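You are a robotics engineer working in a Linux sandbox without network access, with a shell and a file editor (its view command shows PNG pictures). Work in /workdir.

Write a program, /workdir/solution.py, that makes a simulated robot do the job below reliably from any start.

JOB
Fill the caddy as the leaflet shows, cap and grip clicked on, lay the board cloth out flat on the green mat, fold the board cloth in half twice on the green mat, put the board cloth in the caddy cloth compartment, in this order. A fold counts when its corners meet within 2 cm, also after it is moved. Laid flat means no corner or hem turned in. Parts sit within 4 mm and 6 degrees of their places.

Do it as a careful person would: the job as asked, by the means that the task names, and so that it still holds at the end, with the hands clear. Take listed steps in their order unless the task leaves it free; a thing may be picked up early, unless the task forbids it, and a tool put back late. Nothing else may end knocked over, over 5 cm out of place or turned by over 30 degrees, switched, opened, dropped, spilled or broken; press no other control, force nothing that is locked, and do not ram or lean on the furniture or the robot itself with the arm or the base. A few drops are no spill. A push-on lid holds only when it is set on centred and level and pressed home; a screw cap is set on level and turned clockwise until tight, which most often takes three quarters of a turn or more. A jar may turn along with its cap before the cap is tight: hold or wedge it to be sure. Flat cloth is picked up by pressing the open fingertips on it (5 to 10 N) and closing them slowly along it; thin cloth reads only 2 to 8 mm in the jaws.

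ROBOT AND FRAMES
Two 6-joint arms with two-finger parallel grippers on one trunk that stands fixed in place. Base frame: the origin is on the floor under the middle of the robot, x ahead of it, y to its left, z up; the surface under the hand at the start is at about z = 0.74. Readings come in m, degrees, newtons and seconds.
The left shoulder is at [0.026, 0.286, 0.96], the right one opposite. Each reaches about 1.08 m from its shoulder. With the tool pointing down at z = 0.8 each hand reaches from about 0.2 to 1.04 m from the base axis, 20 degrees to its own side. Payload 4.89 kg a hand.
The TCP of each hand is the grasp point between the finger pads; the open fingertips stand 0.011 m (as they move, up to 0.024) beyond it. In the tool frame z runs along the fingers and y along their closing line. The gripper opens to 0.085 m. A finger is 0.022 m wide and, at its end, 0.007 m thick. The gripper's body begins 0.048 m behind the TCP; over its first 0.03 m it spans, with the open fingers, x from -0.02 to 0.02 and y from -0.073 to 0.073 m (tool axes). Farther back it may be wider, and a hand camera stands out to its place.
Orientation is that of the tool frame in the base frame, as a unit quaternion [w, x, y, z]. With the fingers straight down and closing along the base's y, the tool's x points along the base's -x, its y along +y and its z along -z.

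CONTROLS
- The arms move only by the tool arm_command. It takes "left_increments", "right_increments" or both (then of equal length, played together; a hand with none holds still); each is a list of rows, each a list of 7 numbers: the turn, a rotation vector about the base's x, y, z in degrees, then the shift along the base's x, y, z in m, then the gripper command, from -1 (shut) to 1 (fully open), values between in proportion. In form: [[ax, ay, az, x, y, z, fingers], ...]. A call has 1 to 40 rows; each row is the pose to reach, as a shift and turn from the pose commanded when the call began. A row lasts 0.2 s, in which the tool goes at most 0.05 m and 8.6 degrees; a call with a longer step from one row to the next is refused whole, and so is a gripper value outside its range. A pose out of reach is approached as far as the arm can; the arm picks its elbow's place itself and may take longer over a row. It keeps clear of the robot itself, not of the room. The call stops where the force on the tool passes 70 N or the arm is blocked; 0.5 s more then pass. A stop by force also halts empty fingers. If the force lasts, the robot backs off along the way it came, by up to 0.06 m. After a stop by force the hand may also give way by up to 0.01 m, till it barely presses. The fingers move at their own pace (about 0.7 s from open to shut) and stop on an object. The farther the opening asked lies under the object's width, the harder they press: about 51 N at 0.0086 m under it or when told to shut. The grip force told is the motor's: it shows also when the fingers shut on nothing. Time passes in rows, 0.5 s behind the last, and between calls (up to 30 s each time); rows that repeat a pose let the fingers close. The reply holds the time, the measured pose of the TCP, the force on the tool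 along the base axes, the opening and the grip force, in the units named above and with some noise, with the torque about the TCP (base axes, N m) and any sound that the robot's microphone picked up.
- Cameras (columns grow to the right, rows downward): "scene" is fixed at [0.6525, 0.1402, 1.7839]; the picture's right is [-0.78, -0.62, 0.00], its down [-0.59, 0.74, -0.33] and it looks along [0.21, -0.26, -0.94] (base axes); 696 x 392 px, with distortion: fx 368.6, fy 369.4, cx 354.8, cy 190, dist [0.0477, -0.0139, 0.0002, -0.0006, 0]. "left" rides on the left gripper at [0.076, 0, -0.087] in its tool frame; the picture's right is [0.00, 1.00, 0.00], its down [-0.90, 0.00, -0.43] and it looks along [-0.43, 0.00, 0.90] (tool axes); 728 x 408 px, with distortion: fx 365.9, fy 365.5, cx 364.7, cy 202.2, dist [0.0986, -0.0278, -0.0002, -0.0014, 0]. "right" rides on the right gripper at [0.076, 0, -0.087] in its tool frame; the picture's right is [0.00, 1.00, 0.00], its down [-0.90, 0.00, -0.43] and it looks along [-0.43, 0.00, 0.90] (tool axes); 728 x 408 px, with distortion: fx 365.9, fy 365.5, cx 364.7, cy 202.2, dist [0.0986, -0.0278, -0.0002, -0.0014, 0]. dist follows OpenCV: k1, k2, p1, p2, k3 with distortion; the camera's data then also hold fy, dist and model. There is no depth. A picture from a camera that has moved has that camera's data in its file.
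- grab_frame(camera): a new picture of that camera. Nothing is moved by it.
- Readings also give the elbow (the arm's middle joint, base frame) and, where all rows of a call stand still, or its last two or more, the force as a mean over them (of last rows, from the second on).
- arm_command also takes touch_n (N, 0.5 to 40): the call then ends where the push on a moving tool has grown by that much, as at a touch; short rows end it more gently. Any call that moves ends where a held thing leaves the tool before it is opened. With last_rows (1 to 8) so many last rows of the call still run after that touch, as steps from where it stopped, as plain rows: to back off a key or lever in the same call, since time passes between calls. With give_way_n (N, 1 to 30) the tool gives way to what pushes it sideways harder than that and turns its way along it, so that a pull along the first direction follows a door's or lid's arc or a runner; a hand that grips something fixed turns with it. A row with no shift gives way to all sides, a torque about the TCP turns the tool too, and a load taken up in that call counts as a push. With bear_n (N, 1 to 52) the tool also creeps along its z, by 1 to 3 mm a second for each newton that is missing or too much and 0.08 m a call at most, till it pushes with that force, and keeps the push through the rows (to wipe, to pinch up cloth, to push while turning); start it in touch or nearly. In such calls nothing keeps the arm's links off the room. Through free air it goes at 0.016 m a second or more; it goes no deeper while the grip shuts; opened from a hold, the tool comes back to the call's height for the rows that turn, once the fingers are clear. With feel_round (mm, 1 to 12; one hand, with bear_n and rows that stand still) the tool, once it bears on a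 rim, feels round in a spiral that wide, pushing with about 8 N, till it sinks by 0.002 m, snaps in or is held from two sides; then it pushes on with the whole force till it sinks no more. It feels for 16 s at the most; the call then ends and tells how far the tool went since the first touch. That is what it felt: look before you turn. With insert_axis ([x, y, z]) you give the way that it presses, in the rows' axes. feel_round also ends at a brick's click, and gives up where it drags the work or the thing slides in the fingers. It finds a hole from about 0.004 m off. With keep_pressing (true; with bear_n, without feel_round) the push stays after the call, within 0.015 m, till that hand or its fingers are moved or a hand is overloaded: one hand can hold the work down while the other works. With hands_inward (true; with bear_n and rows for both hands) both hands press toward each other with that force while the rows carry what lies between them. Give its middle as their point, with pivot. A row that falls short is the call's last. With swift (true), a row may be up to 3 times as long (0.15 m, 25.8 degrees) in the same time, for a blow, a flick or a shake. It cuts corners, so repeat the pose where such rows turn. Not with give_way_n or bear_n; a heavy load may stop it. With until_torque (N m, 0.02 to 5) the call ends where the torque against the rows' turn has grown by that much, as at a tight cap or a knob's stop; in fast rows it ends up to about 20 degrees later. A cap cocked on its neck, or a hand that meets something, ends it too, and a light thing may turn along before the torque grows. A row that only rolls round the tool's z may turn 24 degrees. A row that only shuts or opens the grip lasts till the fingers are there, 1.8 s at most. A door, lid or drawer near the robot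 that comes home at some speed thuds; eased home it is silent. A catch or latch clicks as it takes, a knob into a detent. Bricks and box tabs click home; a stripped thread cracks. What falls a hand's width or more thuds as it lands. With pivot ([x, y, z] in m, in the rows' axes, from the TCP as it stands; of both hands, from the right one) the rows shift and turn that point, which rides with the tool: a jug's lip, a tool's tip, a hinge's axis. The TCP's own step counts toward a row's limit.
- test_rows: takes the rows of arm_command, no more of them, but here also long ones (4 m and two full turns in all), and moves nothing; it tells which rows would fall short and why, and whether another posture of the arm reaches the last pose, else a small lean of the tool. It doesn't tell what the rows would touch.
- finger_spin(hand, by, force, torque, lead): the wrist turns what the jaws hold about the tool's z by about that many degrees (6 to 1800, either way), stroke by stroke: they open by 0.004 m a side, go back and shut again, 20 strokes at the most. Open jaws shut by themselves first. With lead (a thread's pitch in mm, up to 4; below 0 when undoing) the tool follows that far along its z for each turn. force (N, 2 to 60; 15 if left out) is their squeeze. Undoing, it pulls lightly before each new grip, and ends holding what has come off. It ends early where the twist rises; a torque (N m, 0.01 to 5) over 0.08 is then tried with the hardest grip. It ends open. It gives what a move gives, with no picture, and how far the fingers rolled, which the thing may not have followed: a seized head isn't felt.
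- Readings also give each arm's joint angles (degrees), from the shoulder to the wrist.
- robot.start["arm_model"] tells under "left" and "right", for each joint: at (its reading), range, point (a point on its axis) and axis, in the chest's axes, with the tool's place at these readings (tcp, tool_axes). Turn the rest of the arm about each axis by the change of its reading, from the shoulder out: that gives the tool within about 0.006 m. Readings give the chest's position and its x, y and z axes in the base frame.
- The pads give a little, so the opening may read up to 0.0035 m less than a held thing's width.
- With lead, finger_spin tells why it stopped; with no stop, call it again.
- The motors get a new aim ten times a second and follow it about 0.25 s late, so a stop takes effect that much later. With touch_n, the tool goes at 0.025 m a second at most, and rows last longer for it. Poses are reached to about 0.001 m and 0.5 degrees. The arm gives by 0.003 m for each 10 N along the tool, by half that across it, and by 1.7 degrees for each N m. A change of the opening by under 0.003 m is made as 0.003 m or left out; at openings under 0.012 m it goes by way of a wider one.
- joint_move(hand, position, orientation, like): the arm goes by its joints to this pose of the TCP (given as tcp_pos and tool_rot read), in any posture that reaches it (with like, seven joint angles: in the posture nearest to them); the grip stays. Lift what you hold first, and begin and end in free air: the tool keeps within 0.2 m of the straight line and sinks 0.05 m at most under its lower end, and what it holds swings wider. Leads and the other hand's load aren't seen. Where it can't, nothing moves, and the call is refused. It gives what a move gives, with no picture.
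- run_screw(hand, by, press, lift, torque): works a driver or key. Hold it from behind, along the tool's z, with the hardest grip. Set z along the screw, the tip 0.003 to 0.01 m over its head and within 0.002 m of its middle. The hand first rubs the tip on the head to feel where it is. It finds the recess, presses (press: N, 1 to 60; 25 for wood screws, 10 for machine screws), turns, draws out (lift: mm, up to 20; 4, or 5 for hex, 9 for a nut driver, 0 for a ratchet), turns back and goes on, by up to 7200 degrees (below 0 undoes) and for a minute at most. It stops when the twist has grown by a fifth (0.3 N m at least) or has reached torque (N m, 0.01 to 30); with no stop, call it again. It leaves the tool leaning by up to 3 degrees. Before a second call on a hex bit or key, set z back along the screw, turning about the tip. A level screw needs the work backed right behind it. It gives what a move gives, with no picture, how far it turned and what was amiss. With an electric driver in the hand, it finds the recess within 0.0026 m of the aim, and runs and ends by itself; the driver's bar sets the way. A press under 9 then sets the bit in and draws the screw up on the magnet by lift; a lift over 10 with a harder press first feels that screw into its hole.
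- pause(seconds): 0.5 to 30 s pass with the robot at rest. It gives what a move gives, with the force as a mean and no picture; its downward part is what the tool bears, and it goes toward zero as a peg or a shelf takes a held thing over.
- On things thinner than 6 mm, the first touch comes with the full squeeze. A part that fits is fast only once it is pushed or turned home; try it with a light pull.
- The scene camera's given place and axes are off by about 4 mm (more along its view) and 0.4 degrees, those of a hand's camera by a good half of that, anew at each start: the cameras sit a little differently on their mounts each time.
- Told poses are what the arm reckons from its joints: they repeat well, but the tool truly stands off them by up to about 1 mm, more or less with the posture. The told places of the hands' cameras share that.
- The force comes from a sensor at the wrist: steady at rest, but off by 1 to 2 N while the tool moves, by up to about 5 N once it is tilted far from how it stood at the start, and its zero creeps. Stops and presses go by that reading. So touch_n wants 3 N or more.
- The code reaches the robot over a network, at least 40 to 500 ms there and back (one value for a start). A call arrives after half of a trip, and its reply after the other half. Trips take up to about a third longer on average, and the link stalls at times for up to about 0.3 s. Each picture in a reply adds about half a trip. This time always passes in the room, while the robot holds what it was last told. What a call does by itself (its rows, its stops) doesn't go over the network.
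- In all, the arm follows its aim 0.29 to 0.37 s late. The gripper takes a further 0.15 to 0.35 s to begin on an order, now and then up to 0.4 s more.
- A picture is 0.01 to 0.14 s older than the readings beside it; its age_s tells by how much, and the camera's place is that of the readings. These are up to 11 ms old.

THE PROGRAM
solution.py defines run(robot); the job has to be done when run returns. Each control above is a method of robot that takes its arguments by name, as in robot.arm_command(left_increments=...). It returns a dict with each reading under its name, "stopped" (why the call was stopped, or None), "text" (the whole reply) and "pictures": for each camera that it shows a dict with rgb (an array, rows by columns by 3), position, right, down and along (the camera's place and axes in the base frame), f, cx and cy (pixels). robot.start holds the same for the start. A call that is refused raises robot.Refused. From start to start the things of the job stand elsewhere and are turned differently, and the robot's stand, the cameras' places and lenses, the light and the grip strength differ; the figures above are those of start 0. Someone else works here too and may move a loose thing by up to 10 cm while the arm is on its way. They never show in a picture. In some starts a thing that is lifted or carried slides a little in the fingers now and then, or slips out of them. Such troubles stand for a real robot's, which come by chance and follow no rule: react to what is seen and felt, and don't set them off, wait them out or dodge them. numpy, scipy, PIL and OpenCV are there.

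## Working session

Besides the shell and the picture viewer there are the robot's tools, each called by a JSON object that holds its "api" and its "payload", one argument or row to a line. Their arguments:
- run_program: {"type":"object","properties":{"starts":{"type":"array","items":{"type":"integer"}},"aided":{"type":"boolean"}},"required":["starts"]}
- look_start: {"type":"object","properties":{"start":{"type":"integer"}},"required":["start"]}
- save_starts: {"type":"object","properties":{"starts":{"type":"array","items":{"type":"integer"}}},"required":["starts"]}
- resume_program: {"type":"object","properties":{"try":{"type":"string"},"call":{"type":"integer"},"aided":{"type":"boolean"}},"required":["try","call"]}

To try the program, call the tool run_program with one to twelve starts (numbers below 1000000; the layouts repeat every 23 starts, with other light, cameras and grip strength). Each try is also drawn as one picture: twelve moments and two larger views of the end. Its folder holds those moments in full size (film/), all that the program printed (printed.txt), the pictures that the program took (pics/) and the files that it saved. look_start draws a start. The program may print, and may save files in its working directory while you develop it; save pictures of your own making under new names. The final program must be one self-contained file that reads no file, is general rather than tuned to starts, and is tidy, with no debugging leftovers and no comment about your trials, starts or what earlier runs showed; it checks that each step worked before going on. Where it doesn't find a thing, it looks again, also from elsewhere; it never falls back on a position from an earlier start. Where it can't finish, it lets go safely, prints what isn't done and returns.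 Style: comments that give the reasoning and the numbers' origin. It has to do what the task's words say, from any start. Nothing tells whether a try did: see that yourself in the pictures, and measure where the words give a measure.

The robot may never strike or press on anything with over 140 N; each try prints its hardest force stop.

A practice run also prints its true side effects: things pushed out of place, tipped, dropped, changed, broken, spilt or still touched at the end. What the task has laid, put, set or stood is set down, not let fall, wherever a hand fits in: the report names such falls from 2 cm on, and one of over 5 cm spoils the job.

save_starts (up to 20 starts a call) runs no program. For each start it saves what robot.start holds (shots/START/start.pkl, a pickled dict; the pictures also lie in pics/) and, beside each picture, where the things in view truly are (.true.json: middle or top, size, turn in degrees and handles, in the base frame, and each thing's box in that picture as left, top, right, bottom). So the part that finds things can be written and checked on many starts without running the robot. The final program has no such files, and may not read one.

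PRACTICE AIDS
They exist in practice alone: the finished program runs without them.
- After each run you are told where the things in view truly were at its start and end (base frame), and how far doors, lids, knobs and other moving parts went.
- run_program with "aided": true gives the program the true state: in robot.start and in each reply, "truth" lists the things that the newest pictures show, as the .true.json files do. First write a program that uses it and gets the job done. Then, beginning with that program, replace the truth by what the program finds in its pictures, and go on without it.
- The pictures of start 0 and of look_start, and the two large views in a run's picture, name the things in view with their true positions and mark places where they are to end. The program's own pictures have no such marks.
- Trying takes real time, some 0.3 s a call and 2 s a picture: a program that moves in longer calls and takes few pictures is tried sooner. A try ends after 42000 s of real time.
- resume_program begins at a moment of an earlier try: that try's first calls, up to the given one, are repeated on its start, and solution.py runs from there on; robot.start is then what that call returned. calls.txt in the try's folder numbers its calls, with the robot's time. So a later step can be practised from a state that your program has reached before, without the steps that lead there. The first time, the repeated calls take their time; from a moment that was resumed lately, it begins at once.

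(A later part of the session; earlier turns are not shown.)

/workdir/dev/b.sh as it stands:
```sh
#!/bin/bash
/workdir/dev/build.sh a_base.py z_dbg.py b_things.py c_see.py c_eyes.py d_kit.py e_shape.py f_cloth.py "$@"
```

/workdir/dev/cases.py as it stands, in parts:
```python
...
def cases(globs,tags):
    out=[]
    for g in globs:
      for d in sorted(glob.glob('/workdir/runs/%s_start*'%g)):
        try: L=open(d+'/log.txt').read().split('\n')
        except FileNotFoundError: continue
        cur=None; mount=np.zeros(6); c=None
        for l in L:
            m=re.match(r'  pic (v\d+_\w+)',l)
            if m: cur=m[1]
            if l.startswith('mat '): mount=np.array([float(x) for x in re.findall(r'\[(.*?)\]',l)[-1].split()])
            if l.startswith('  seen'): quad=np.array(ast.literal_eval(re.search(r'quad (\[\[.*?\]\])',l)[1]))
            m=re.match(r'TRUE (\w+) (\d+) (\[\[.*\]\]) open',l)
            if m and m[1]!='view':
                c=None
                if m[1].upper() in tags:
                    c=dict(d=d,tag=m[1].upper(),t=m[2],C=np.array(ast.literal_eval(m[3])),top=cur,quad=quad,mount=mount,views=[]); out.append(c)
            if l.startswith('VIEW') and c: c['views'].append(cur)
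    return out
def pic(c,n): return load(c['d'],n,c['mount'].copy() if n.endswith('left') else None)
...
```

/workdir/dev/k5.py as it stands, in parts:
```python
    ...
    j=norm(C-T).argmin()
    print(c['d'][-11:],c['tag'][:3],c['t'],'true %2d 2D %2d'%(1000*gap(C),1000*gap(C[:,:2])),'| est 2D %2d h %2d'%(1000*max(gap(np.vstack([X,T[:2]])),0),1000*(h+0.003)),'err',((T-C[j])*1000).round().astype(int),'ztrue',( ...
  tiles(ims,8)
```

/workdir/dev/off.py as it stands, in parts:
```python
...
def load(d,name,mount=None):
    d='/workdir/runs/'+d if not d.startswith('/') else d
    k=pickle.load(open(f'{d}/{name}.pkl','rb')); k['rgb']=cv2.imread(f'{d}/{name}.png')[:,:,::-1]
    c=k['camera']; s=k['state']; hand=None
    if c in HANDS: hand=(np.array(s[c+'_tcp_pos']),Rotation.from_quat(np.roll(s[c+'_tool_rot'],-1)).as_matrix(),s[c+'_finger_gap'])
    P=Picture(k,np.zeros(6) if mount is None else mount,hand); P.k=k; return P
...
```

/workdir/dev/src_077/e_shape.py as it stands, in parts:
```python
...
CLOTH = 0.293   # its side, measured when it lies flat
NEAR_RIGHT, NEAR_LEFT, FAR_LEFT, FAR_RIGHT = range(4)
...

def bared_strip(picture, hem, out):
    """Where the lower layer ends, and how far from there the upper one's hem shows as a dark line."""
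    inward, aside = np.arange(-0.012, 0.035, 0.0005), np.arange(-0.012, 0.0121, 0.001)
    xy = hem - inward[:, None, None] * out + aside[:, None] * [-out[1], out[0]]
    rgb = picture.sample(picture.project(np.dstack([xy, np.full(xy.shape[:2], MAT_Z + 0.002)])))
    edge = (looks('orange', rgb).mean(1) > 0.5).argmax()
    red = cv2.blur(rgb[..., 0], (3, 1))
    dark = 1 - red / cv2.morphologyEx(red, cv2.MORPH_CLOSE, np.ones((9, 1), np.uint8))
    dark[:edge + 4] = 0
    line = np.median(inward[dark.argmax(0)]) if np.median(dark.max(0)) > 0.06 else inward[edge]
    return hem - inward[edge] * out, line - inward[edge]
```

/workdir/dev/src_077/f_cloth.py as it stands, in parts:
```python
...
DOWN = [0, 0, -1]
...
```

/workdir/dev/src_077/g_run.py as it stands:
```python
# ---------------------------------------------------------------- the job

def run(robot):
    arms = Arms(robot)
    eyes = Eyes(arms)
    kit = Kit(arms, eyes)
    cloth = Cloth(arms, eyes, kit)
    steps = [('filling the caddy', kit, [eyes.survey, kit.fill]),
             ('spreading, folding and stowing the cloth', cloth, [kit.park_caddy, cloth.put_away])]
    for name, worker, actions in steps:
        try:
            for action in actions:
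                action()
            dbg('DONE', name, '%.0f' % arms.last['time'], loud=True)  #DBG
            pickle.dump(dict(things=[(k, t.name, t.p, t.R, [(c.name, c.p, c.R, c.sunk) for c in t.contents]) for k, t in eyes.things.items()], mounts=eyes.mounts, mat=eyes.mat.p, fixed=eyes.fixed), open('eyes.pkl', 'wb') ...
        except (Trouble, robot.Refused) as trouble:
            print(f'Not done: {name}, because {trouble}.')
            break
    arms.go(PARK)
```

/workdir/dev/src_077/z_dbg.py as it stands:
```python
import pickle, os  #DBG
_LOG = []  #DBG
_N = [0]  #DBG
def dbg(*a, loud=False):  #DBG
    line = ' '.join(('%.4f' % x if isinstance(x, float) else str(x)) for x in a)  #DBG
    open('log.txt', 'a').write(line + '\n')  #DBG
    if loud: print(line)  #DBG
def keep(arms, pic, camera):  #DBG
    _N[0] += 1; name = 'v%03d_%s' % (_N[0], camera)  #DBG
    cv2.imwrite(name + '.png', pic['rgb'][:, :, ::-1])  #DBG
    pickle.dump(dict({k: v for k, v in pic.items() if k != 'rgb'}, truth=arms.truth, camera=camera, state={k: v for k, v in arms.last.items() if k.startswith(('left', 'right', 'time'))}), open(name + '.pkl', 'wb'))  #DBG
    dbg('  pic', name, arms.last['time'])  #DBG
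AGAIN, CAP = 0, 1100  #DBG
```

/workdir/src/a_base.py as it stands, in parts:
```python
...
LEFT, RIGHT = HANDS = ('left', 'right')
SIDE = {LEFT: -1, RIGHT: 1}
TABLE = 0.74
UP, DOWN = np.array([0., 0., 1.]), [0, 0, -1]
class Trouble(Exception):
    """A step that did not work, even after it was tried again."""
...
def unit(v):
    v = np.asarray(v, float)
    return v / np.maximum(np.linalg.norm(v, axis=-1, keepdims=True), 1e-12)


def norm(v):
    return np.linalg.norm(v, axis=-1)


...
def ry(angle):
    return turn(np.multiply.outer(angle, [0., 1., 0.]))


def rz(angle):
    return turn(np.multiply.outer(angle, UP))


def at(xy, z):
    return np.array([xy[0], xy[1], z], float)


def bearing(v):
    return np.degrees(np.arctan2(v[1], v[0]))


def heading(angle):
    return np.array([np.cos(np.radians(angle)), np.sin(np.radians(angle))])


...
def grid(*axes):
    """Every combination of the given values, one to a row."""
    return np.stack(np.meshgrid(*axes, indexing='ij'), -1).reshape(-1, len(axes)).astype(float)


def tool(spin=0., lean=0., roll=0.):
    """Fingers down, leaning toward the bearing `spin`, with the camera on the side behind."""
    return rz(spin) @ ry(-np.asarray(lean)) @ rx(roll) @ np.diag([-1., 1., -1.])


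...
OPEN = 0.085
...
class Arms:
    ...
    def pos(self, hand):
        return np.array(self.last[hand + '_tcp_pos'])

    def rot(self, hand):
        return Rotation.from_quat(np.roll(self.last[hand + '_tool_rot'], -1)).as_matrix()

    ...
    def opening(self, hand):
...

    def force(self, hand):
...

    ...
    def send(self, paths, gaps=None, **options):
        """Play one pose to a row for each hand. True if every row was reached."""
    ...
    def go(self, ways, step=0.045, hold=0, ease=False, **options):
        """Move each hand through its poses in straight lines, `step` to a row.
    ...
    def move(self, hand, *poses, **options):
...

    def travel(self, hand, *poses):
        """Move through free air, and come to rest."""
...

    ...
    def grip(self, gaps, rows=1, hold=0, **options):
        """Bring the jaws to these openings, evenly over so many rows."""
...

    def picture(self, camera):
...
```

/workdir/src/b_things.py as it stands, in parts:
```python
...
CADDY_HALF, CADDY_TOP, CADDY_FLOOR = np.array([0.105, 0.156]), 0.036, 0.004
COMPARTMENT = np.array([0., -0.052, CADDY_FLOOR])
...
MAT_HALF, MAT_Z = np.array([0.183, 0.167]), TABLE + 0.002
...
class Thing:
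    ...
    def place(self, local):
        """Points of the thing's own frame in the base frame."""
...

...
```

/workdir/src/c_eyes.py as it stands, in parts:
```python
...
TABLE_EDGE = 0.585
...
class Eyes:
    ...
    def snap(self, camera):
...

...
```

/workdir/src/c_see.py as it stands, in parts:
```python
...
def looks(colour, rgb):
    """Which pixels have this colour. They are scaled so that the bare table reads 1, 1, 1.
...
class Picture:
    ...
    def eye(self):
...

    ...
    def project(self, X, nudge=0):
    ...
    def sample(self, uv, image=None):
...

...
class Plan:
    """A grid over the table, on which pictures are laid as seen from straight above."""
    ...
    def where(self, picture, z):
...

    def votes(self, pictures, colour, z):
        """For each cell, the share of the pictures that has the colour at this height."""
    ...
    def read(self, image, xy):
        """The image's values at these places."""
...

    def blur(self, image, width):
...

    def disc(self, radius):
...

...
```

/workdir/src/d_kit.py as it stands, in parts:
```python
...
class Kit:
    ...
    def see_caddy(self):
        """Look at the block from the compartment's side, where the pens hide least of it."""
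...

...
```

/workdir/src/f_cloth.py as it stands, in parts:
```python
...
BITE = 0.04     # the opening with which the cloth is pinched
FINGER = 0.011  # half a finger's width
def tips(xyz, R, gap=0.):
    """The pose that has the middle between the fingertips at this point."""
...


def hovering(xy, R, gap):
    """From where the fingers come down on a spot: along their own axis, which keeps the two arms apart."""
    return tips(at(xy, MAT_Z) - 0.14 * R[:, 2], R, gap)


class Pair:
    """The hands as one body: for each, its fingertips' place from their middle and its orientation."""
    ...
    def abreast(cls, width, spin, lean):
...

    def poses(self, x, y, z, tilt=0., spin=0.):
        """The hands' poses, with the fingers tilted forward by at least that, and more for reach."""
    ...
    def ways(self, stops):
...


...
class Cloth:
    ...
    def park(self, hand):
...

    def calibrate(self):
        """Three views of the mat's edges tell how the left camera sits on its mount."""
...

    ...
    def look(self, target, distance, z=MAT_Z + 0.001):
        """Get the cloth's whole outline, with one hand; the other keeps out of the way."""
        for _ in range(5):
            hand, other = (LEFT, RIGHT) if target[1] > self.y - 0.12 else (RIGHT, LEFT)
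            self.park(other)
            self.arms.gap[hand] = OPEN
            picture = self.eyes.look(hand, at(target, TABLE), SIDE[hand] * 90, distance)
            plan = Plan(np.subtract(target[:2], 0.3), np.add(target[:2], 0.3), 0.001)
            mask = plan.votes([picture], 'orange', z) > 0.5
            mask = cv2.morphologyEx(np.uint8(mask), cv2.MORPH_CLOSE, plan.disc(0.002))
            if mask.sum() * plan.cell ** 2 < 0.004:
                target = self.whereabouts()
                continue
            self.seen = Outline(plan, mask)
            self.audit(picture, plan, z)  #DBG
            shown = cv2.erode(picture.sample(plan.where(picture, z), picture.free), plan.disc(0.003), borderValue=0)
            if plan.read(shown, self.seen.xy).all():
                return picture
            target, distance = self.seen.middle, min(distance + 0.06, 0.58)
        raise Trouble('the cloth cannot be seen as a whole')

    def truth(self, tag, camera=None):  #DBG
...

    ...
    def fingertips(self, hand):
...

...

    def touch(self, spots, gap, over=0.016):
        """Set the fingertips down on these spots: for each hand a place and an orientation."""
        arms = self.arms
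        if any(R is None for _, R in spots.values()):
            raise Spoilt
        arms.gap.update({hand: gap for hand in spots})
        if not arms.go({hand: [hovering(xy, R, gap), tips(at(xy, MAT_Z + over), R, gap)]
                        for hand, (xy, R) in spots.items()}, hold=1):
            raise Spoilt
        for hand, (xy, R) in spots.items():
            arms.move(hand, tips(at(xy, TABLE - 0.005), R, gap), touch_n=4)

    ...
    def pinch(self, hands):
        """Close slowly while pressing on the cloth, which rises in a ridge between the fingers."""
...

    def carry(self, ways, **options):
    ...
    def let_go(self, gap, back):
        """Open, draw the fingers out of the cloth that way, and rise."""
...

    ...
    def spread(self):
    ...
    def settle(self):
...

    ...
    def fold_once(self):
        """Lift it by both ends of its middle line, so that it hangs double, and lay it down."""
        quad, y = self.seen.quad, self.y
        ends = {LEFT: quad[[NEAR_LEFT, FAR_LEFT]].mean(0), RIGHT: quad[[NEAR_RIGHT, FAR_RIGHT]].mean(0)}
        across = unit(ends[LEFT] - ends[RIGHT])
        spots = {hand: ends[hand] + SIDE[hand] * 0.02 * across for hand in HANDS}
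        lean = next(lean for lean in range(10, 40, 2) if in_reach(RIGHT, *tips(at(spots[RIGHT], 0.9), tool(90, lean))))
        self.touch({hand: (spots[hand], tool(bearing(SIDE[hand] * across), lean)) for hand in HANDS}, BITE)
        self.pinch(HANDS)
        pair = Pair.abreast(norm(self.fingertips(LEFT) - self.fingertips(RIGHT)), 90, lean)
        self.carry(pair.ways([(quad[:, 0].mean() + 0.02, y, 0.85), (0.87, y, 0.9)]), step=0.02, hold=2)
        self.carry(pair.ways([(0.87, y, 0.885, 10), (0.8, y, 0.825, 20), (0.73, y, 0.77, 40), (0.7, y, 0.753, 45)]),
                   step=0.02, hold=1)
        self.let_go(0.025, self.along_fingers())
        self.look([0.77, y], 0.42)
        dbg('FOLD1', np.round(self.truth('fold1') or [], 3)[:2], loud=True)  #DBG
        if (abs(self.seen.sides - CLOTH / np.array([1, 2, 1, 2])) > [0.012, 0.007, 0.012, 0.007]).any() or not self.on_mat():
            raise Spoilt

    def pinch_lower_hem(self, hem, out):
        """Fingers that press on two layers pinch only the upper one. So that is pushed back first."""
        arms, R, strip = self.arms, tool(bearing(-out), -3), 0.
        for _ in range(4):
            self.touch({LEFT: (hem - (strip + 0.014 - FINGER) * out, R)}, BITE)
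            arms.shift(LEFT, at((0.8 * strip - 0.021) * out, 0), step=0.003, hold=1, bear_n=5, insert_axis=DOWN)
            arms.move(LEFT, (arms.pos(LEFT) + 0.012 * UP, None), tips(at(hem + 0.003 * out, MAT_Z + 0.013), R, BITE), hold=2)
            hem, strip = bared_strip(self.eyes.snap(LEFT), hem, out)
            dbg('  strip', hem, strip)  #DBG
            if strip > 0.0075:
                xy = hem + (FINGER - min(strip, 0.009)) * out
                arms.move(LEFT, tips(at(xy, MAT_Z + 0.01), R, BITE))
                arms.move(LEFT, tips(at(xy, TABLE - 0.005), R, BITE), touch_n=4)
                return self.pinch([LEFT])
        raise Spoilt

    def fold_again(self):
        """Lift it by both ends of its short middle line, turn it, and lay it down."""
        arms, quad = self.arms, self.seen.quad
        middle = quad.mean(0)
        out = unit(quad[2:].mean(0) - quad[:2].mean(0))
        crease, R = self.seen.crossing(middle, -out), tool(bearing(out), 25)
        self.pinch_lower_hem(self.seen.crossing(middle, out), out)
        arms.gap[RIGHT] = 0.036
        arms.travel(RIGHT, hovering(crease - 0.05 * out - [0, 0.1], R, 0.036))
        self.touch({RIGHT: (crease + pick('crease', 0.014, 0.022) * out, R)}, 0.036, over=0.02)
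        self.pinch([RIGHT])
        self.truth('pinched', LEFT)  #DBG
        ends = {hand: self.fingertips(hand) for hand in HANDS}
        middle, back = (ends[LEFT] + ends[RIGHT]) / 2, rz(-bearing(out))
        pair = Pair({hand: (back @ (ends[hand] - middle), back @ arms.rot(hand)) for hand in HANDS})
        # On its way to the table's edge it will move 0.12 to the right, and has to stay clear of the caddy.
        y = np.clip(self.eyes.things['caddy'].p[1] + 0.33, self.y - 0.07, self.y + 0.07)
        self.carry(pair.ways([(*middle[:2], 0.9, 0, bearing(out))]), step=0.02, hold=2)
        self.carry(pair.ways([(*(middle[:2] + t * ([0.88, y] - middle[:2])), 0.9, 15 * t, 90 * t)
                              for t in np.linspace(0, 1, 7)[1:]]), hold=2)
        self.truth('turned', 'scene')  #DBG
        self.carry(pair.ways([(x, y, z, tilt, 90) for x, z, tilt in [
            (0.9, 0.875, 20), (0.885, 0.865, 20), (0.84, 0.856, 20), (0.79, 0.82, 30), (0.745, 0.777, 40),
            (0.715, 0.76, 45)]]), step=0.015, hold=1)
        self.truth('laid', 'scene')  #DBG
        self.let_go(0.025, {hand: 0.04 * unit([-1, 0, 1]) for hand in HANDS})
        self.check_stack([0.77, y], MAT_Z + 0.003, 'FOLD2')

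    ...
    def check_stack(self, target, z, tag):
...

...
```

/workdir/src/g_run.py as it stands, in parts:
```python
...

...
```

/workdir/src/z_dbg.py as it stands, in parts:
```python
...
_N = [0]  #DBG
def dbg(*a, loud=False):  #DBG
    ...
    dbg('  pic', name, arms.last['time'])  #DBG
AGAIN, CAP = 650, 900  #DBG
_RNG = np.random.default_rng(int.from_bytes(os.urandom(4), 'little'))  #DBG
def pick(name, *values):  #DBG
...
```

View /workdir/dev/a.png

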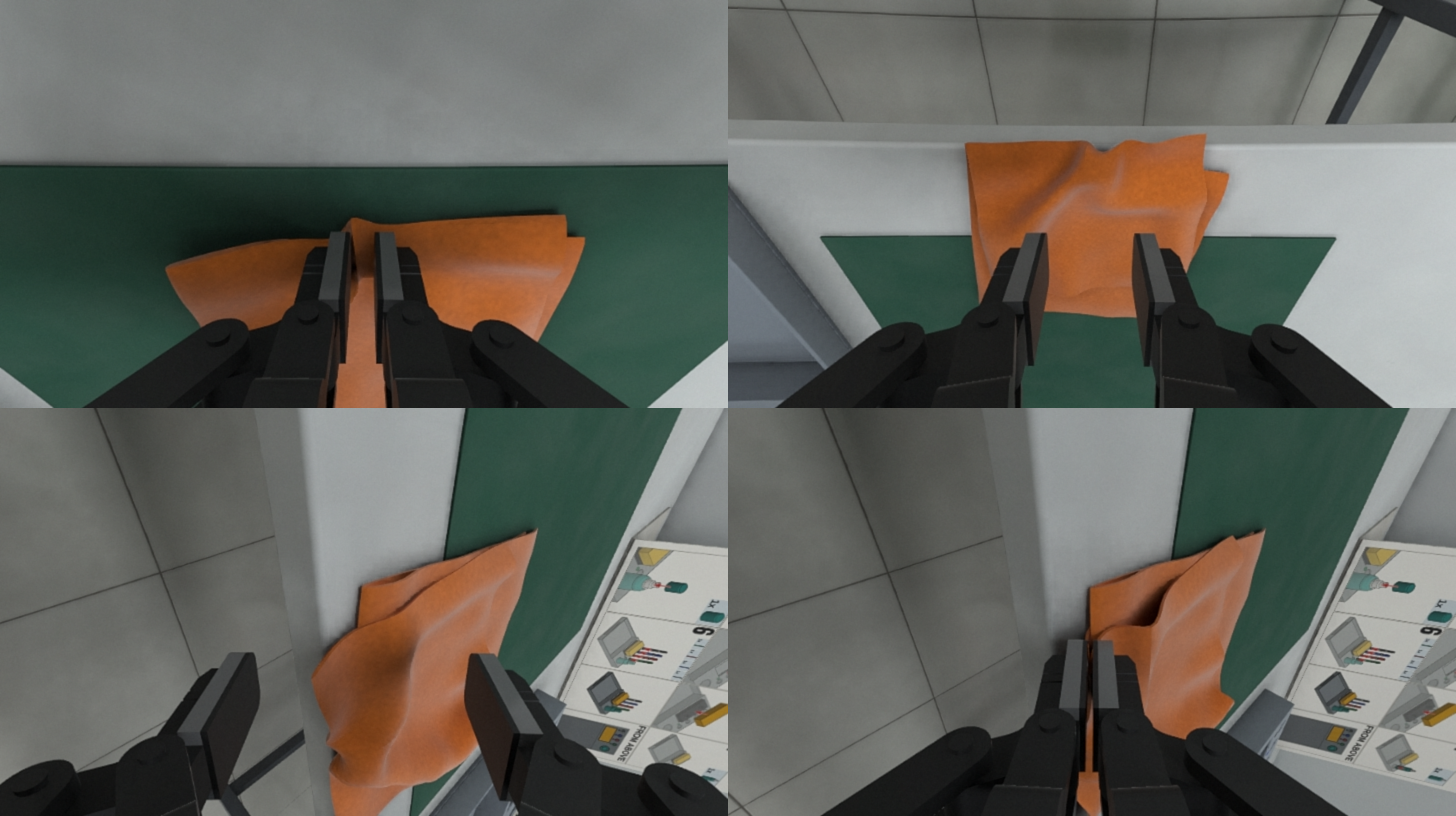

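```bash
cd /workdir && cp -r src dev/src_079 && python3 - <<'E'
import re
p='/workdir/src/e_shape.py'; s=open(p).read()
a=s.index('def bared_strip')
s=s[:a]+'''def bared_strip(picture, hem, out):
    """Where the lower layer ends, and how far from there the upper one's hem shows as a dark line."""
    inward, aside = np.arange(-0.012, 0.035, 0.0005), np.arange(-0.012, 0.0121, 0.001)
    xy = hem - inward[:, None, None] * out + aside[:, None] * [-out[1], out[0]]
    rgb = picture.sample(picture.project(np.dstack([xy, np.full(xy.shape[:2], MAT_Z + 0.002)])))
    edge = (looks('orange', rgb).mean(1) > 0.5).argmax()
    red = cv2.blur(rgb[..., 0], (5, 1))
    dark = 1 - red / cv2.morphologyEx(red, cv2.MORPH_CLOSE, np.ones((9, 1), np.uint8))
    dark[:edge + 4] = 0
    # The darkest spots of mere grain do not lie in a line.
    darkest = inward[dark.argmax(0)]
    line = np.median(darkest)
    dbg('  line', line, np.mean(abs(darkest - line) < 0.0016), np.median(dark.max(0)))  #DBG
    return hem - inward[edge] * out, line - inward[edge] if np.mean(abs(darkest - line) < 0.0016) > 0.7 else 0.


def top_corner(picture, near, z):
    """Where the picture has the top layer's far left corner, as laid on the level z.

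    Every hem casts a thin shadow on what lies under it. Of the places where two such lines
    meet, the innermost belongs to the top layer.
    """
    plan = Plan(near - 0.08, near + 0.03, 0.0005)
    uv = plan.where(picture, z)
    rgb, free = picture.sample(uv), cv2.erode(picture.sample(uv, picture.free), plan.disc(0.003))
    light = np.log(np.maximum(plan.blur(rgb[..., 0] - 0.5 * rgb[..., 2], 0.0006), 0.05))
    sides = []
    for axis in (0, 1):
        drop = np.roll(light, 2, axis) - np.roll(light, -2, axis)
        beside, around = (np.maximum(np.roll(drop, k, axis), np.roll(drop, -k, axis)) for k in (2, 5))
        # Grain makes steps of up to 2 %, and the shading of a wrinkle is as steep all around.
        hem = np.clip((drop - np.maximum(around, 0)) / 0.04, -1, 1) * (drop > 0.8 * beside)
        hem *= free * np.roll(looks('orange', rgb), 3, axis)
        rays = [cv2.line(np.zeros((81, 81)), (40, 40), np.int32(40.5 - 40 * heading(90 * axis + angle)), 1)
                for angle in range(-33, 34, 3)]
        sides.append(np.max([cv2.filter2D(hem, -1, ray / ray.sum()) for ray in rays], 0))
    score = np.minimum(*sides) * (plan.xy > near - 0.06).all(-1)
    xy = plan.xy[score >= min(0.75, 0.9 * score.max())]
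    xy = xy[norm(xy - xy[xy.sum(1).argmin()]) < 0.003]
    dbg('  corner', xy.mean(0), plan.read(score, xy).max())  #DBG
    return xy.mean(0)


def stack_corners(pictures, near, floor):
    """The top layer's corner, where its lines of sight cross, and the lower corner that is farthest from it."""
    z = floor + 0.004
    sights = [unit(at(top_corner(picture, near, z), z) - picture.eye) for picture in pictures]
    across = np.array([np.eye(3) - np.outer(sight, sight) for sight in sights])
    eyes = np.array([picture.eye for picture in pictures])[..., None]
    top = np.linalg.solve(across.sum(0), (across @ eyes).sum(0))[:, 0]
    plan = Plan(near - 0.06, near + 0.03, 0.0005)
    xy = plan.xy[plan.blur(plan.votes(pictures[-1:], 'orange', z), 0.0005) > 0.5]
    outermost = xy[(xy @ heading(np.array([20, 45, 70]))).argmax(0)]
    dbg('  miss', norm((across @ (top[:, None] - eyes))[..., 0]), outermost.round(3).tolist())  #DBG
    return top, at(max(outermost, key=lambda corner: norm(corner - top[:2])), floor + 0.002)
'''
open(p,'w').write(s)

p='/workdir/src/f_cloth.py'; s=open(p).read()
s=s.replace('''def hovering(xy, R, gap):''','''def hovering(xy, R, gap, distance=0.14):''').replace("at(xy, MAT_Z) - 0.14 * R[:, 2]","at(xy, MAT_Z) - distance * R[:, 2]")
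s=s.replace("def touch(self, spots, gap, over=0.016):","def touch(self, spots, gap, over=0.016, distance=0.14):").replace("{hand: [hovering(xy, R, gap), tips(at(xy, MAT_Z + over), R, gap)]","{hand: [hovering(xy, R, gap, distance), tips(at(xy, MAT_Z + over), R, gap)]")
s=s.replace("spots = {hand: ends[hand] + SIDE[hand] * 0.02 * across for hand in HANDS}","self.short = short = pick('short', 0.004, 0.011, 0.011)\n        spots = {hand: ends[hand] + SIDE[hand] * 0.02 * across + [short / 2, 0] for hand in HANDS}")
s=s.replace("CLOTH / np.array([1, 2, 1, 2])) > [0.012, 0.007, 0.012, 0.007]","[CLOTH, (CLOTH + short) / 2] * 2) > [0.012, 0.007] * 2")
a=s.index('    def pinch_lower_hem'); b=s.index('    def fold_again')
s=s[:a]+'''    def pinch_lower_hem(self, hem, out):
        """Fingers that press on two layers pinch only the upper one. Where that is in the way, it is pushed back."""
        arms, R = self.arms, tool(bearing(-out), -3)
        arms.gap[LEFT] = BITE
        arms.travel(LEFT, hovering(hem, R, BITE))
        for aim in (0.017, 0.02, 0.024, 0.028, None):   # it springs back by about half
            arms.move(LEFT, (arms.pos(LEFT) + 0.012 * UP, None), tips(at(hem + 0.003 * out, MAT_Z + 0.013), R, BITE), hold=2)
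            hem, strip = bared_strip(self.eyes.snap(LEFT), hem, out)
            dbg('  strip', hem, strip)  #DBG
            if strip > 0.0078:
                xy = hem + (FINGER - min(strip - 0.002, 0.009)) * out
                arms.move(LEFT, tips(at(xy, MAT_Z + 0.01), R, BITE))
                arms.move(LEFT, tips(at(xy, TABLE - 0.005), R, BITE), touch_n=4)
                try:
                    return self.pinch([LEFT])
                except Spoilt:
                    arms.shift(LEFT, 0.012 * UP)
            if aim is None:
                raise Spoilt
            self.touch({LEFT: (hem - (strip + 0.014 - FINGER) * out, R)}, BITE, distance=0.025)
            arms.shift(LEFT, at(min(0.8 * strip - aim, -0.004) * out, 0), step=0.003, hold=1, bear_n=5, insert_axis=DOWN)

'''+s[b:]
s=s.replace("""        arms.travel(RIGHT, hovering(crease - 0.05 * out - [0, 0.1], R, 0.036))
        self.touch({RIGHT: (crease + pick('crease', 0.014, 0.022) * out, R)}, 0.036, over=0.02)""",
"""        # The right hand comes in low, because its wrist would meet the left one on the way down.
        arms.travel(RIGHT, hovering(crease - 0.05 * out - [0, 0.1], R, 0.036), hovering(crease - 0.02 * out, R, 0.036, 0.05))
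        self.touch({RIGHT: (crease + 0.021 * out, R)}, 0.036, over=0.02, distance=0.035)""")
s=s.replace("        # On its way to the table's edge it will move 0.12 to the right, and has to stay clear of the caddy.\n","        # As far right as the mat and the caddy allow, since the right arm has the longer way.\n")
a=s.index("        self.check_stack([0.77, y], MAT_Z + 0.003, 'FOLD2')")
s=s[:a]+'''        self.even_up([0.77, y], MAT_Z, 'FOLD2')

    def even_up(self, target, floor, tag):
        """Make sure that the four corners meet; if the top layer has slid, stroke it back."""
        arms, R = self.arms, tool(0, 15)
        hand = self.look(target, 0.3, floor + 0.004)
        dbg(tag, np.round(self.truth(tag) or [], 3)[-1:], '%.0f' % self.arms.last['time'], loud=True)  #DBG
        if self.seen.area > 0.0245 or (abs(self.seen.sides - 0.148) > 0.02).any():
            raise Spoilt
        near = self.seen.quad[FAR_LEFT]
        for strokes_left in (3, 2, 1, 0):
            # From beyond the corner the camera looks into the gaps between the layers.
            pictures = [self.eyes.look(hand, at(near + beyond, TABLE), 135, 0.3) for beyond in (0.03, 0.12)]
            top, lower = stack_corners(pictures, near, floor)
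            dbg('VIEW', _N[0] - 1, hand, floor, near); d = self.truth('even')  #DBG
            dbg('EVEN est %.0f' % (1000 * norm(top - lower)), ((top - lower) * 1000).round(), 'true %.0f' % (1000 * d[-1]) if d else '', loud=True)  #DBG
            # The bottom corner is hidden a little inside the others, so the top one belongs there too.
            shift = (lower - top)[:2] - [0.002, 0.005]
            if norm(top - lower) < 0.017 and (norm(shift) < 0.007 or not strokes_left):
                return
            if not strokes_left or norm(shift) > 0.05:
                raise Spoilt
            spot = top[:2] - [0.012 - FINGER, 0.014]
            arms.travel(hand, hovering(spot, R, OPEN, 0.2))
            self.touch({hand: (spot, R)}, 0, over=0.025)
            arms.shift(hand, at(shift, 0), step=0.004, hold=2, bear_n=4, insert_axis=DOWN)
            arms.travel(hand, (arms.pos(hand) + 0.03 * UP, None), hovering(spot, R, 0, 0.2))
            arms.gap[hand] = OPEN

    # ---- stowing

    def pull_to_edge(self):
        """Pull the folded cloth by its spine until that stands out over the table's edge."""
        arms, quad = self.arms, self.seen.quad
        along = unit(quad[NEAR_LEFT] - quad[NEAR_RIGHT])
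        out = np.array([along[1], -along[0]])
        mode, tilt, inside = pick('mode', 'one', 'wide', 'mid'), 3, pick('inside', 0.026, 0.031)
        pair = {'one': Pair({RIGHT: (np.zeros(3), tool(90))}), 'wide': Pair.abreast(0.118, 90, 8), 'mid': Pair.abreast(0.095, 90, 11)}[mode]
        swing, gap = rz(bearing(out)) @ ry(-tilt), inside + 0.01
        middle = quad[:2].mean(0) + (inside - gap / 2) * out + (0.007 if mode == 'mid' else -0.004) * along
        spots = {hand: (middle + (swing @ place)[:2], swing @ R) for hand, (place, R) in pair.hands.items()}
        if mode == 'one':
            self.park(LEFT)
        else:
            arms.go(Pair.abreast(0.22, 90, 15).poses(*middle, 0.93))
        self.touch(spots, gap, over=0.02)
        shares = np.minimum(np.arange(1, 10) / 7, 1)
        arms.send({hand: [(arms.pos(hand) + at(gap / 2 * share * out, 0), R) for share in shares] for hand, (_, R) in spots.items()},
                  {hand: gap * (1 - shares) for hand in spots}, bear_n=8, insert_axis=DOWN)
        dbg('  scooped', [arms.opening(h) for h in spots]); self.truth('scooped', 'scene')  #DBG
        pair = Pair({hand: (place, ry(-tilt) @ R) for hand, (place, R) in pair.hands.items()})
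        x, y, z = np.mean([self.fingertips(hand) for hand in spots], 0)
        self.carry(pair.ways([(x, y, z + 0.004, 0, bearing(out)), (TABLE_EDGE - 0.011, y, z + 0.002)]), step=0.012, hold=1)
        self.truth('pulled', 'scene')  #DBG
        shares, drift = np.minimum(np.arange(1, 8) / 5, 1), pick('drift', -0.015, 0.012)
        arms.send({hand: [(arms.pos(hand) + [drift * share, 0, -0.004 * (drift > 0)], arms.rot(hand)) for share in shares] for hand in spots},
                  {hand: BITE * shares for hand in spots})
        arms.go({hand: (arms.pos(hand) + 0.12 * UP, None) for hand in spots})
        self.look([0.62, y], 0.3, TABLE + 0.003)
        dbg('EDGE', np.round(self.truth('edge') or [], 3)[-1:], self.seen.quad[:2].round(3).tolist())  #DBG

    def stow(self):
        """Take the overhanging spine by its faces with both hands, and lay the cloth into the compartment."""
        arms, spine = self.arms, self.seen.quad[:2].mean(0) - [0, 0.005]
        self.park(LEFT)
        self.kit.see_caddy()
        self.park(RIGHT)
        x, y = self.eyes.things['caddy'].place(COMPARTMENT)[:2]
        wall = x + 0.099
        pair = Pair.abreast(0.118, 90, 11)
        arms.gap.update({LEFT: 0.05, RIGHT: 0.05})
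        arms.go(Pair.abreast(0.22, 90, 11).ways([(0.56, spine[1], 0.95, 40)]))
        at_edge = TABLE_EDGE - 0.005
        arms.go(pair.ways([(0.53, spine[1], 0.8, 65), (0.53, spine[1], 0.745, 65), (at_edge, spine[1], 0.743, 65)]), step=0.025, hold=1)
        arms.grip({LEFT: 0.013, RIGHT: 0.013}, rows=4, hold=1)
        arms.go(pair.ways([(at_edge + 0.006, spine[1], 0.758, 35)]), step=0.01, hold=1)
        arms.grip({LEFT: 0, RIGHT: 0}, rows=5, hold=2)
        self.truth('faces', 'scene')  #DBG
        dbg('  faces', [arms.opening(h) for h in HANDS], [arms.force(h) for h in HANDS])  #DBG
        self.carry(pair.ways([(0.59, spine[1], 0.78, 35), (0.63, spine[1], 0.85, 30), (0.68, spine[1], 0.92, 20)]), step=0.02, hold=2)
        y -= 0.005
        self.carry(pair.ways([(wall - 0.05, y, 0.92, 25)]), step=0.03, hold=2, ease=True)
        self.truth('over', 'scene')  #DBG
        self.carry(pair.ways([(wall - 0.04, y, 0.887, 28), (wall + 0.002, y, 0.887, 30)]), step=0.012, hold=1)
        self.carry(pair.ways([(wall - back, y, z, tilt) for back, z, tilt in [
            (0.002, 0.868, 30), (0.035, 0.85, 28), (0.08, 0.82, 28), (0.13, 0.778, 30), (0.155, 0.76, 35)]]), step=0.015, hold=1)
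        self.let_go(0.018, {hand: np.array([-0.018, 0, 0.034]) for hand in HANDS})
        self.even_up([x, y], TABLE + CADDY_FLOOR, 'STOWED')

    def put_away(self):
        self.calibrate()
        for _ in range(6):
            self.spread()
            dbg('FLAT %.0f' % self.arms.last['time'], loud=True)  #DBG
            try:
                self.fold_once()
                self.fold_again()
                self.pull_to_edge()
                self.stow()
                return
            except Spoilt:
                dbg('SPOILT', loud=True)  #DBG
                self.settle()
        raise Trouble('the cloth is not folded and stowed')
'''
s=s.replace("""            if plan.read(shown, self.seen.xy).all():
                return picture""","""            if plan.read(shown, self.seen.xy).all():
                return hand""").replace("with one hand; the other keeps out of the way.","with one hand, which is returned; the other keeps out of the way.")
open(p,'w').write(s)
E
sed -i 's/AGAIN, CAP = 650, 900/AGAIN, CAP = 650, 1500/' src/z_dbg.py; dev/b.sh g_run.py; cd dev; cat > k6.py <<'E'
from cases import *
solution.dbg=lambda *a,**k: out.append(a)
# strips
for d in sorted(glob.glob('/workdir/runs/07[679]_start*')):
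    cur=None; mount=np.zeros(6)
    for l in open(d+'/log.txt'):
        m=re.match(r'  pic (v\d+_\w+)',l)
        if m: cur=m[1]
        if l.startswith('mat '): mount=np.array([float(x) for x in re.findall(r'\[(.*?)\]',l)[-1].split()])
        if l.startswith('  strip'):
            hem=np.array([float(x) for x in re.findall(r'\[(.*?)\]',l)[0].split()]); P=load(d,cur,mount); out=[]
            o=unit(-np.array(P.k['down'])[:2])
            h,s=bared_strip(P,hem,o); print('%s:%.0f/%.0f(%.2f,%.2f)'%(d[-11:].replace('_start','.').strip('/'),1000*float(l.split()[-1]),1000*s,out[0][2],out[0][3]),end=' ')
print()
for c in cases(['077','079'],['FOLD2','STOWED','RELAID']):
    if len(c['views'])<2: continue
    C=c['C']; out=[]
    T,Lw=stack_corners([pic(c,c['top']),pic(c,c['views'][0])],c['quad'][2],0.744 if c['tag']=='STOWED' else 0.742)
    j=norm(C-T).argmin()
    print(c['d'][-11:],c['tag'][:3],'true %2d 2D %2d'%(1000*gap(C),1000*gap(C[:,:2])),'| est %2d'%(1000*norm(T-Lw)),((T-Lw)*1000).round().astype(int),'err',((T-C[j])*1000).round().astype(int),'%.2f %.2f miss %.0f'%(out[0][2],out[1][2],1000*out[2][1][0]))
E
python3 k6.py
```

```text
2233 ../solution.py
076.0:12/12(1.00,0.19) 076.0:20/21(0.96,0.21) 076.0:10/11(1.00,0.08) 076.0:31/31(1.00,0.20) 076.15:10/10(1.00,0.29) 076.15:30/31(1.00,0.29) 076.15:0/0(0.48,0.03) 076.15:12/13(1.00,0.33) 076.15:18/18(0.80,0.23) 076.3:10/10(1.00,0.21) 076.3:18/18(1.00,0.24) 076.3:17/17(1.00,0.24) 076.3:16/16(1.00,0.22) 076.4:12/13(1.00,0.17) 076.4:26/27(1.00,0.33) 076.9:12/12(0.84,0.14) 076.9:19/19(1.00,0.08) 076.9:9/9(1.00,0.09) 076.9:29/29(1.00,0.20) 077.28:24/25(1.00,0.09) 077.29:17/17(1.00,0.20) 077.35:22/22(1.00,0.22) 077.35:16/17(1.00,0.32) 077.39:16/16(1.00,0.17) 077.42:20/20(1.00,0.20) 077.43:12/13(1.00,0.15) 077.43:12/13(1.00,0.24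) 077.43:12/13(1.00,0.21) 077.43:13/13(1.00,0.18) 077.45:16/16(1.00,0.26) 079.10:22/21(1.00,0.17) 079.11:9/9(1.00,0.22) 079.11:10/10(1.00,0.21) 079.12:7/7(1.00,0.13) 079.12:7/7(1.00,0.23) 079.12:7/7(1.00,0.21) 079.12:7/7(1.00,0.20) 079.12:11/11(1.00,0.38) 079.13:8/8(0.88,0.12) 079.13:13/13(1.00,0.17) 079.2:0/17(1.00,0.06) 079.2:14/15(1.00,0.14) 079.2:16/17(1.00,0.27) 079.3:12/13(1.00,0.29) 079.5:12/12(1.00,0.17) 079.6:8/8(1.00,0.19) 079.7:22/23(0.84,0.19) 079.7:14/14(1.00,0.32) 079.9:18/18(0.96,0.07) 
077_start28 FOL true 37 2D 37 | est 22 [  0 -21   8] err [ 3  0 -4] 0.90 0.83 miss 1
077_start28 STO true 33 2D 32 | est 22 [-4 -4 22] err [ 5  0 17] 0.98 0.81 miss 0
077_start29 FOL true 13 2D 11 | est  5 [ 0  5 -1] err [ 1  5 -2] 0.93 0.80 miss 1
077_start29 STO true 25 2D 25 | est 25 [-22  12   6] err [-1  1 -2] 0.92 1.00 miss 0
077_start35 FOL true 18 2D 18 | est 13 [-11  -2   8] err [0 1 1] 0.87 0.92 miss 1
077_start35 STO true 62 2D 60 | est 12 [-8  6  8] err [-11  -1  -8] 0.98 0.86 miss 10
077_start35 FOL true  9 2D  9 | est  7 [ 1 -8  0] err [4 1 1] 0.97 0.92 miss 1
077_start35 STO true 34 2D 34 | est 24 [-1 -9 23] err [-4  5 20] 0.95 0.97 miss 4
077_start39 FOL true 25 2D 25 | est 18 [  3 -18   2] err [ 2  0 -4] 0.97 0.90 miss 2
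077_start39 STO true 18 2D 18 | est 24 [ 4 -9 23] err [-3  6 20] 1.00 0.98 miss 6
077_start42 FOL true 10 2D  9 | est  6 [-2  5  4] err [ 4 -1  0] 0.57 0.82 miss 5
077_start42 STO true 13 2D  5 | est 13 [-1 -4 13] err [0 1 2] 0.98 0.99 miss 1
077_start43 FOL true 12 2D  6 | est 14 [-1  5 14] err [1 3 5] 0.68 1.00 miss 3
077_start43 STO true 19 2D 13 | est 15 [  3 -12  10] err [ 0 -3 -3] 0.98 0.95 miss 1
079_start10 FOL true 24 2D 15 | est  2 [ 0  2 -2] err [ 1  0 -2] 0.93 0.93 miss 1
079_start10 REL true 56 2D 53 | est 47 [ 43 -20  -3] err [ 2  0 -2] 0.93 0.93 miss 1
079_start12 FOL true 11 2D 11 | est  9 [  0 -10   2] err [ 3  1 -2] 0.76 0.78 miss 2
079_start12 REL true 10 2D  9 | est  9 [-9  1  2] err [ 1  1 -3] 0.83 1.00 miss 1
079_start12 REL true 56 2D 52 | est 46 [  1 -41 -21] err [ 12   8 -20] 0.78 0.83 miss 37
/079_start2 FOL true 10 2D 10 | est  9 [ 1 -9  0] err [ 2  0 -4] 0.77 0.80 miss 1
/079_start2 REL true 31 2D 31 | est 29 [-16   7  23] err [-15   5  20] 0.95 0.93 miss 12
/079_start3 FOL true 15 2D 12 | est 14 [  3 -10  10] err [1 1 0] 0.95 0.76 miss 0
/079_start3 REL true 21 2D 17 | est 20 [-12   9  14] err [2 3 1] 0.68 0.67 miss 0
/079_start5 FOL true 18 2D 13 | est 15 [  1 -13   9] err [ 3 -2 -5] 0.98 0.85 miss 3
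/079_start5 REL true 31 2D 27 | est 22 [-19  11  -3] err [ 1 -1 -4] 0.86 0.98 miss 1
/079_start6 FOL true 17 2D 14 | est 18 [-10  -3  15] err [-1  1  2] 0.81 1.00 miss 2
/079_start6 REL true 34 2D 33 | est 28 [-26  12   5] err [ 0  1 -3] 0.90 0.93 miss 0
/079_start7 FOL true 11 2D 11 | est 14 [ 1 -5 13] err [4 4 8] 0.93 0.83 miss 4
/079_start7 REL true 21 2D 20 | est 26 [-12   1  24] err [ 8  1 19] 0.90 0.90 miss 6
/079_start7 REL true 35 2D 35 | est 27 [-18  10  17] err [-11   7  16] 0.90 0.97 miss 16
/079_start7 FOL true 14 2D 14 | est  3 [0 3 0] err [ 1  1 -4] 0.78 0.93 miss 0
/079_start9 FOL true 26 2D 26 | est 37 [ -3 -12  35] err [-2 12 28] 0.98 0.85 miss 8
/079_start9 REL true 16 2D 15 | est 15 [-11 -11   3] err [-2  1 -3] 0.92 1.00 miss 1
```

```bash
cd /workdir && python3 - <<'E'
p='/workdir/src/e_shape.py'; s=open(p).read()
a=s.index('def top_corner')
s=s[:a]+'''def corner_likeness(picture, plan, z):
    """For each cell, how clearly a far hem and a left hem meet there, from 0 to 1.

    A hem casts a thin shadow, so that it shows on another layer too.
    """
    uv = plan.where(picture, z)
    rgb, free = picture.sample(uv), cv2.erode(picture.sample(uv, picture.free), plan.disc(0.003))
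    light = np.log(np.maximum(plan.blur(rgb[..., 0] - 0.5 * rgb[..., 2], 0.0006), 0.05))
    sides = []
    for axis in (0, 1):
        drop = np.roll(light, 2, axis) - np.roll(light, -2, axis)
        beside, around = (np.maximum(np.roll(drop, k, axis), np.roll(drop, -k, axis)) for k in (2, 5))
        # Grain makes steps of up to 2 %, and the shading of a wrinkle is as steep all around.
        hem = np.clip((drop - np.maximum(around, 0)) / 0.04, -1, 1) * (drop > 0.8 * beside)
        hem *= free * np.roll(looks('orange', rgb), 3, axis)
        rays = [cv2.line(np.zeros((91, 91)), (45, 45), np.int32(45.5 - 45 * heading(90 * axis + angle)), 1)
                for angle in range(-33, 34, 3)]
        sides.append(np.max([cv2.filter2D(hem, -1, ray / ray.sum()) for ray in rays], 0))
    return np.minimum(*sides)


def stack_corners(pictures, near, floor):
    """The top layer's corner, which is the innermost in view, and the lower corner farthest from it."""
    plan, z = Plan(near - 0.08, near + 0.03, 0.0005), floor + 0.002
    X = grid(*np.add.outer(near, np.arange(-0.05, 0.02, 0.0007)), z + np.arange(0, 0.026, 0.001))
    score = np.mean([plan.read(corner_likeness(picture, plan, z),
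                               (X + (X - picture.eye) * (X[:, 2:] - z) / (picture.eye[2] - X[:, 2:]))[:, :2])
                     for picture in pictures], 0)
    clear = X[score >= min(0.58, score.max())]
    close = norm(X[:, :2] - clear[clear[:, :2].sum(1).argmin(), :2]) < 0.005
    top = X[close & (score >= 0.93 * score[close].max())].mean(0)
    xy = plan.xy[plan.blur(plan.votes(pictures[-1:], 'orange', z), 0.0005) > 0.5]
    outermost = xy[(xy @ heading(np.array([20, 45, 70]))).argmax(0)]
    dbg('  corner', top, score[close].max(), outermost.round(3).tolist())  #DBG
    return top, at(max(outermost, key=lambda corner: norm(corner - top[:2])), z)
'''
open(p,'w').write(s)
p='/workdir/dev/k6.py'; s=open(p).read()
s=s[:s.index('# strips')]+s[s.index("for c in cases"):]
s=s.replace("'%.2f %.2f miss %.0f'%(out[0][2],out[1][2],1000*out[2][1][0])","'%.2f'%out[0][2]")
open(p,'w').write(s)
E
dev/b.sh g_run.py; cd dev; time python3 k6.py
```

```text
2229 ../solution.py
077_start28 FOL true 37 2D 37 | est 21 [  1 -20   8] err [ 3  0 -4] 0.74
077_start28 STO true 33 2D 32 | est 23 [-4 -3 22] err [ 5 -1 17] 0.83
077_start29 FOL true 13 2D 11 | est  6 [0 6 1] err [1 5 0] 0.76
077_start29 STO true 25 2D 25 | est 24 [-21  11   6] err [-1  0 -2] 0.95
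077_start35 FOL true 18 2D 18 | est 13 [-10  -2   8] err [0 1 1] 0.80
077_start35 STO true 62 2D 60 | est 28 [-18   6  22] err [-4 -2 -1] 0.77
077_start35 FOL true  9 2D  9 | est  8 [ 0 -7  5] err [ 1 -1  0] 0.72
077_start35 STO true 34 2D 34 | est 17 [  0 -16   7] err [-4 -2  4] 0.77
077_start39 FOL true 25 2D 25 | est 18 [  3 -18   2] err [ 3 -1 -4] 0.81
077_start39 STO true 18 2D 18 | est 17 [  6 -16   3] err [-1 -2  0] 0.60
077_start42 FOL true 10 2D  9 | est  9 [1 9 1] err [ 7  2 -3] 0.65
077_start42 STO true 13 2D  5 | est 13 [-1 -3 13] err [0 1 2] 0.90
077_start43 FOL true 12 2D  6 | est 10 [ 6 -3  8] err [ 3  0 -1] 0.67
077_start43 STO true 19 2D 13 | est 15 [  3 -12  10] err [ 0 -4 -3] 0.93
079_start10 FOL true 24 2D 15 | est 15 [-10  -9   8] err [-6 -4  6] 0.67
079_start10 REL true 56 2D 53 | est 43 [-35  25   9] err [ 2  2 -8] 0.68
079_start12 FOL true 11 2D 11 | est  9 [ 1 -9  2] err [ 4  1 -2] 0.63
079_start12 REL true 10 2D  9 | est 20 [-8  5 18] err [ 2  4 13] 0.84
079_start12 REL true 56 2D 52 | est 17 [ 1  5 17] err [ 1  2 -3] 0.75
/079_start2 FOL true 10 2D 10 | est  9 [ 2 -9  2] err [ 2  0 -2] 0.73
/079_start2 REL true 31 2D 31 | est 30 [-26  15   1] err [3 1 2] 0.66
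/079_start3 FOL true 15 2D 12 | est 14 [  4 -10  10] err [1 1 0] 0.80
/079_start3 REL true 21 2D 17 | est 20 [-12  10  13] err [2 3 0] 0.64
/079_start5 FOL true 18 2D 13 | est 13 [  1 -11   7] err [ 3 -1 -7] 0.69
/079_start5 REL true 31 2D 27 | est 23 [-20  11   0] err [ 0 -1 -1] 0.68
/079_start6 FOL true 17 2D 14 | est 13 [-10  -4   8] err [-1 -1 -5] 0.83
/079_start6 REL true 34 2D 33 | est 29 [-26  12   7] err [-1  0 -1] 0.81
/079_start7 FOL true 11 2D 11 | est  9 [ 2 -9  3] err [ 5 -1 -2] 0.58
/079_start7 REL true 21 2D 20 | est 19 [-19   2   2] err [ 1  2 -3] 0.74
/079_start7 REL true 35 2D 35 | est 35 [-27  23   1] err [ 2  1 -1] 0.85
/079_start7 FOL true 14 2D 14 | est 16 [  5 -15   4] err [ 1 -1 -1] 0.59
/079_start9 FOL true 26 2D 26 | est 24 [  2 -23   5] err [ 2  1 -2] 0.77
/079_start9 REL true 16 2D 15 | est 15 [-10 -11   4] err [-2  1 -2] 0.91
real	0m13.108s
user	0m12.817s
sys	0m0.294s
```

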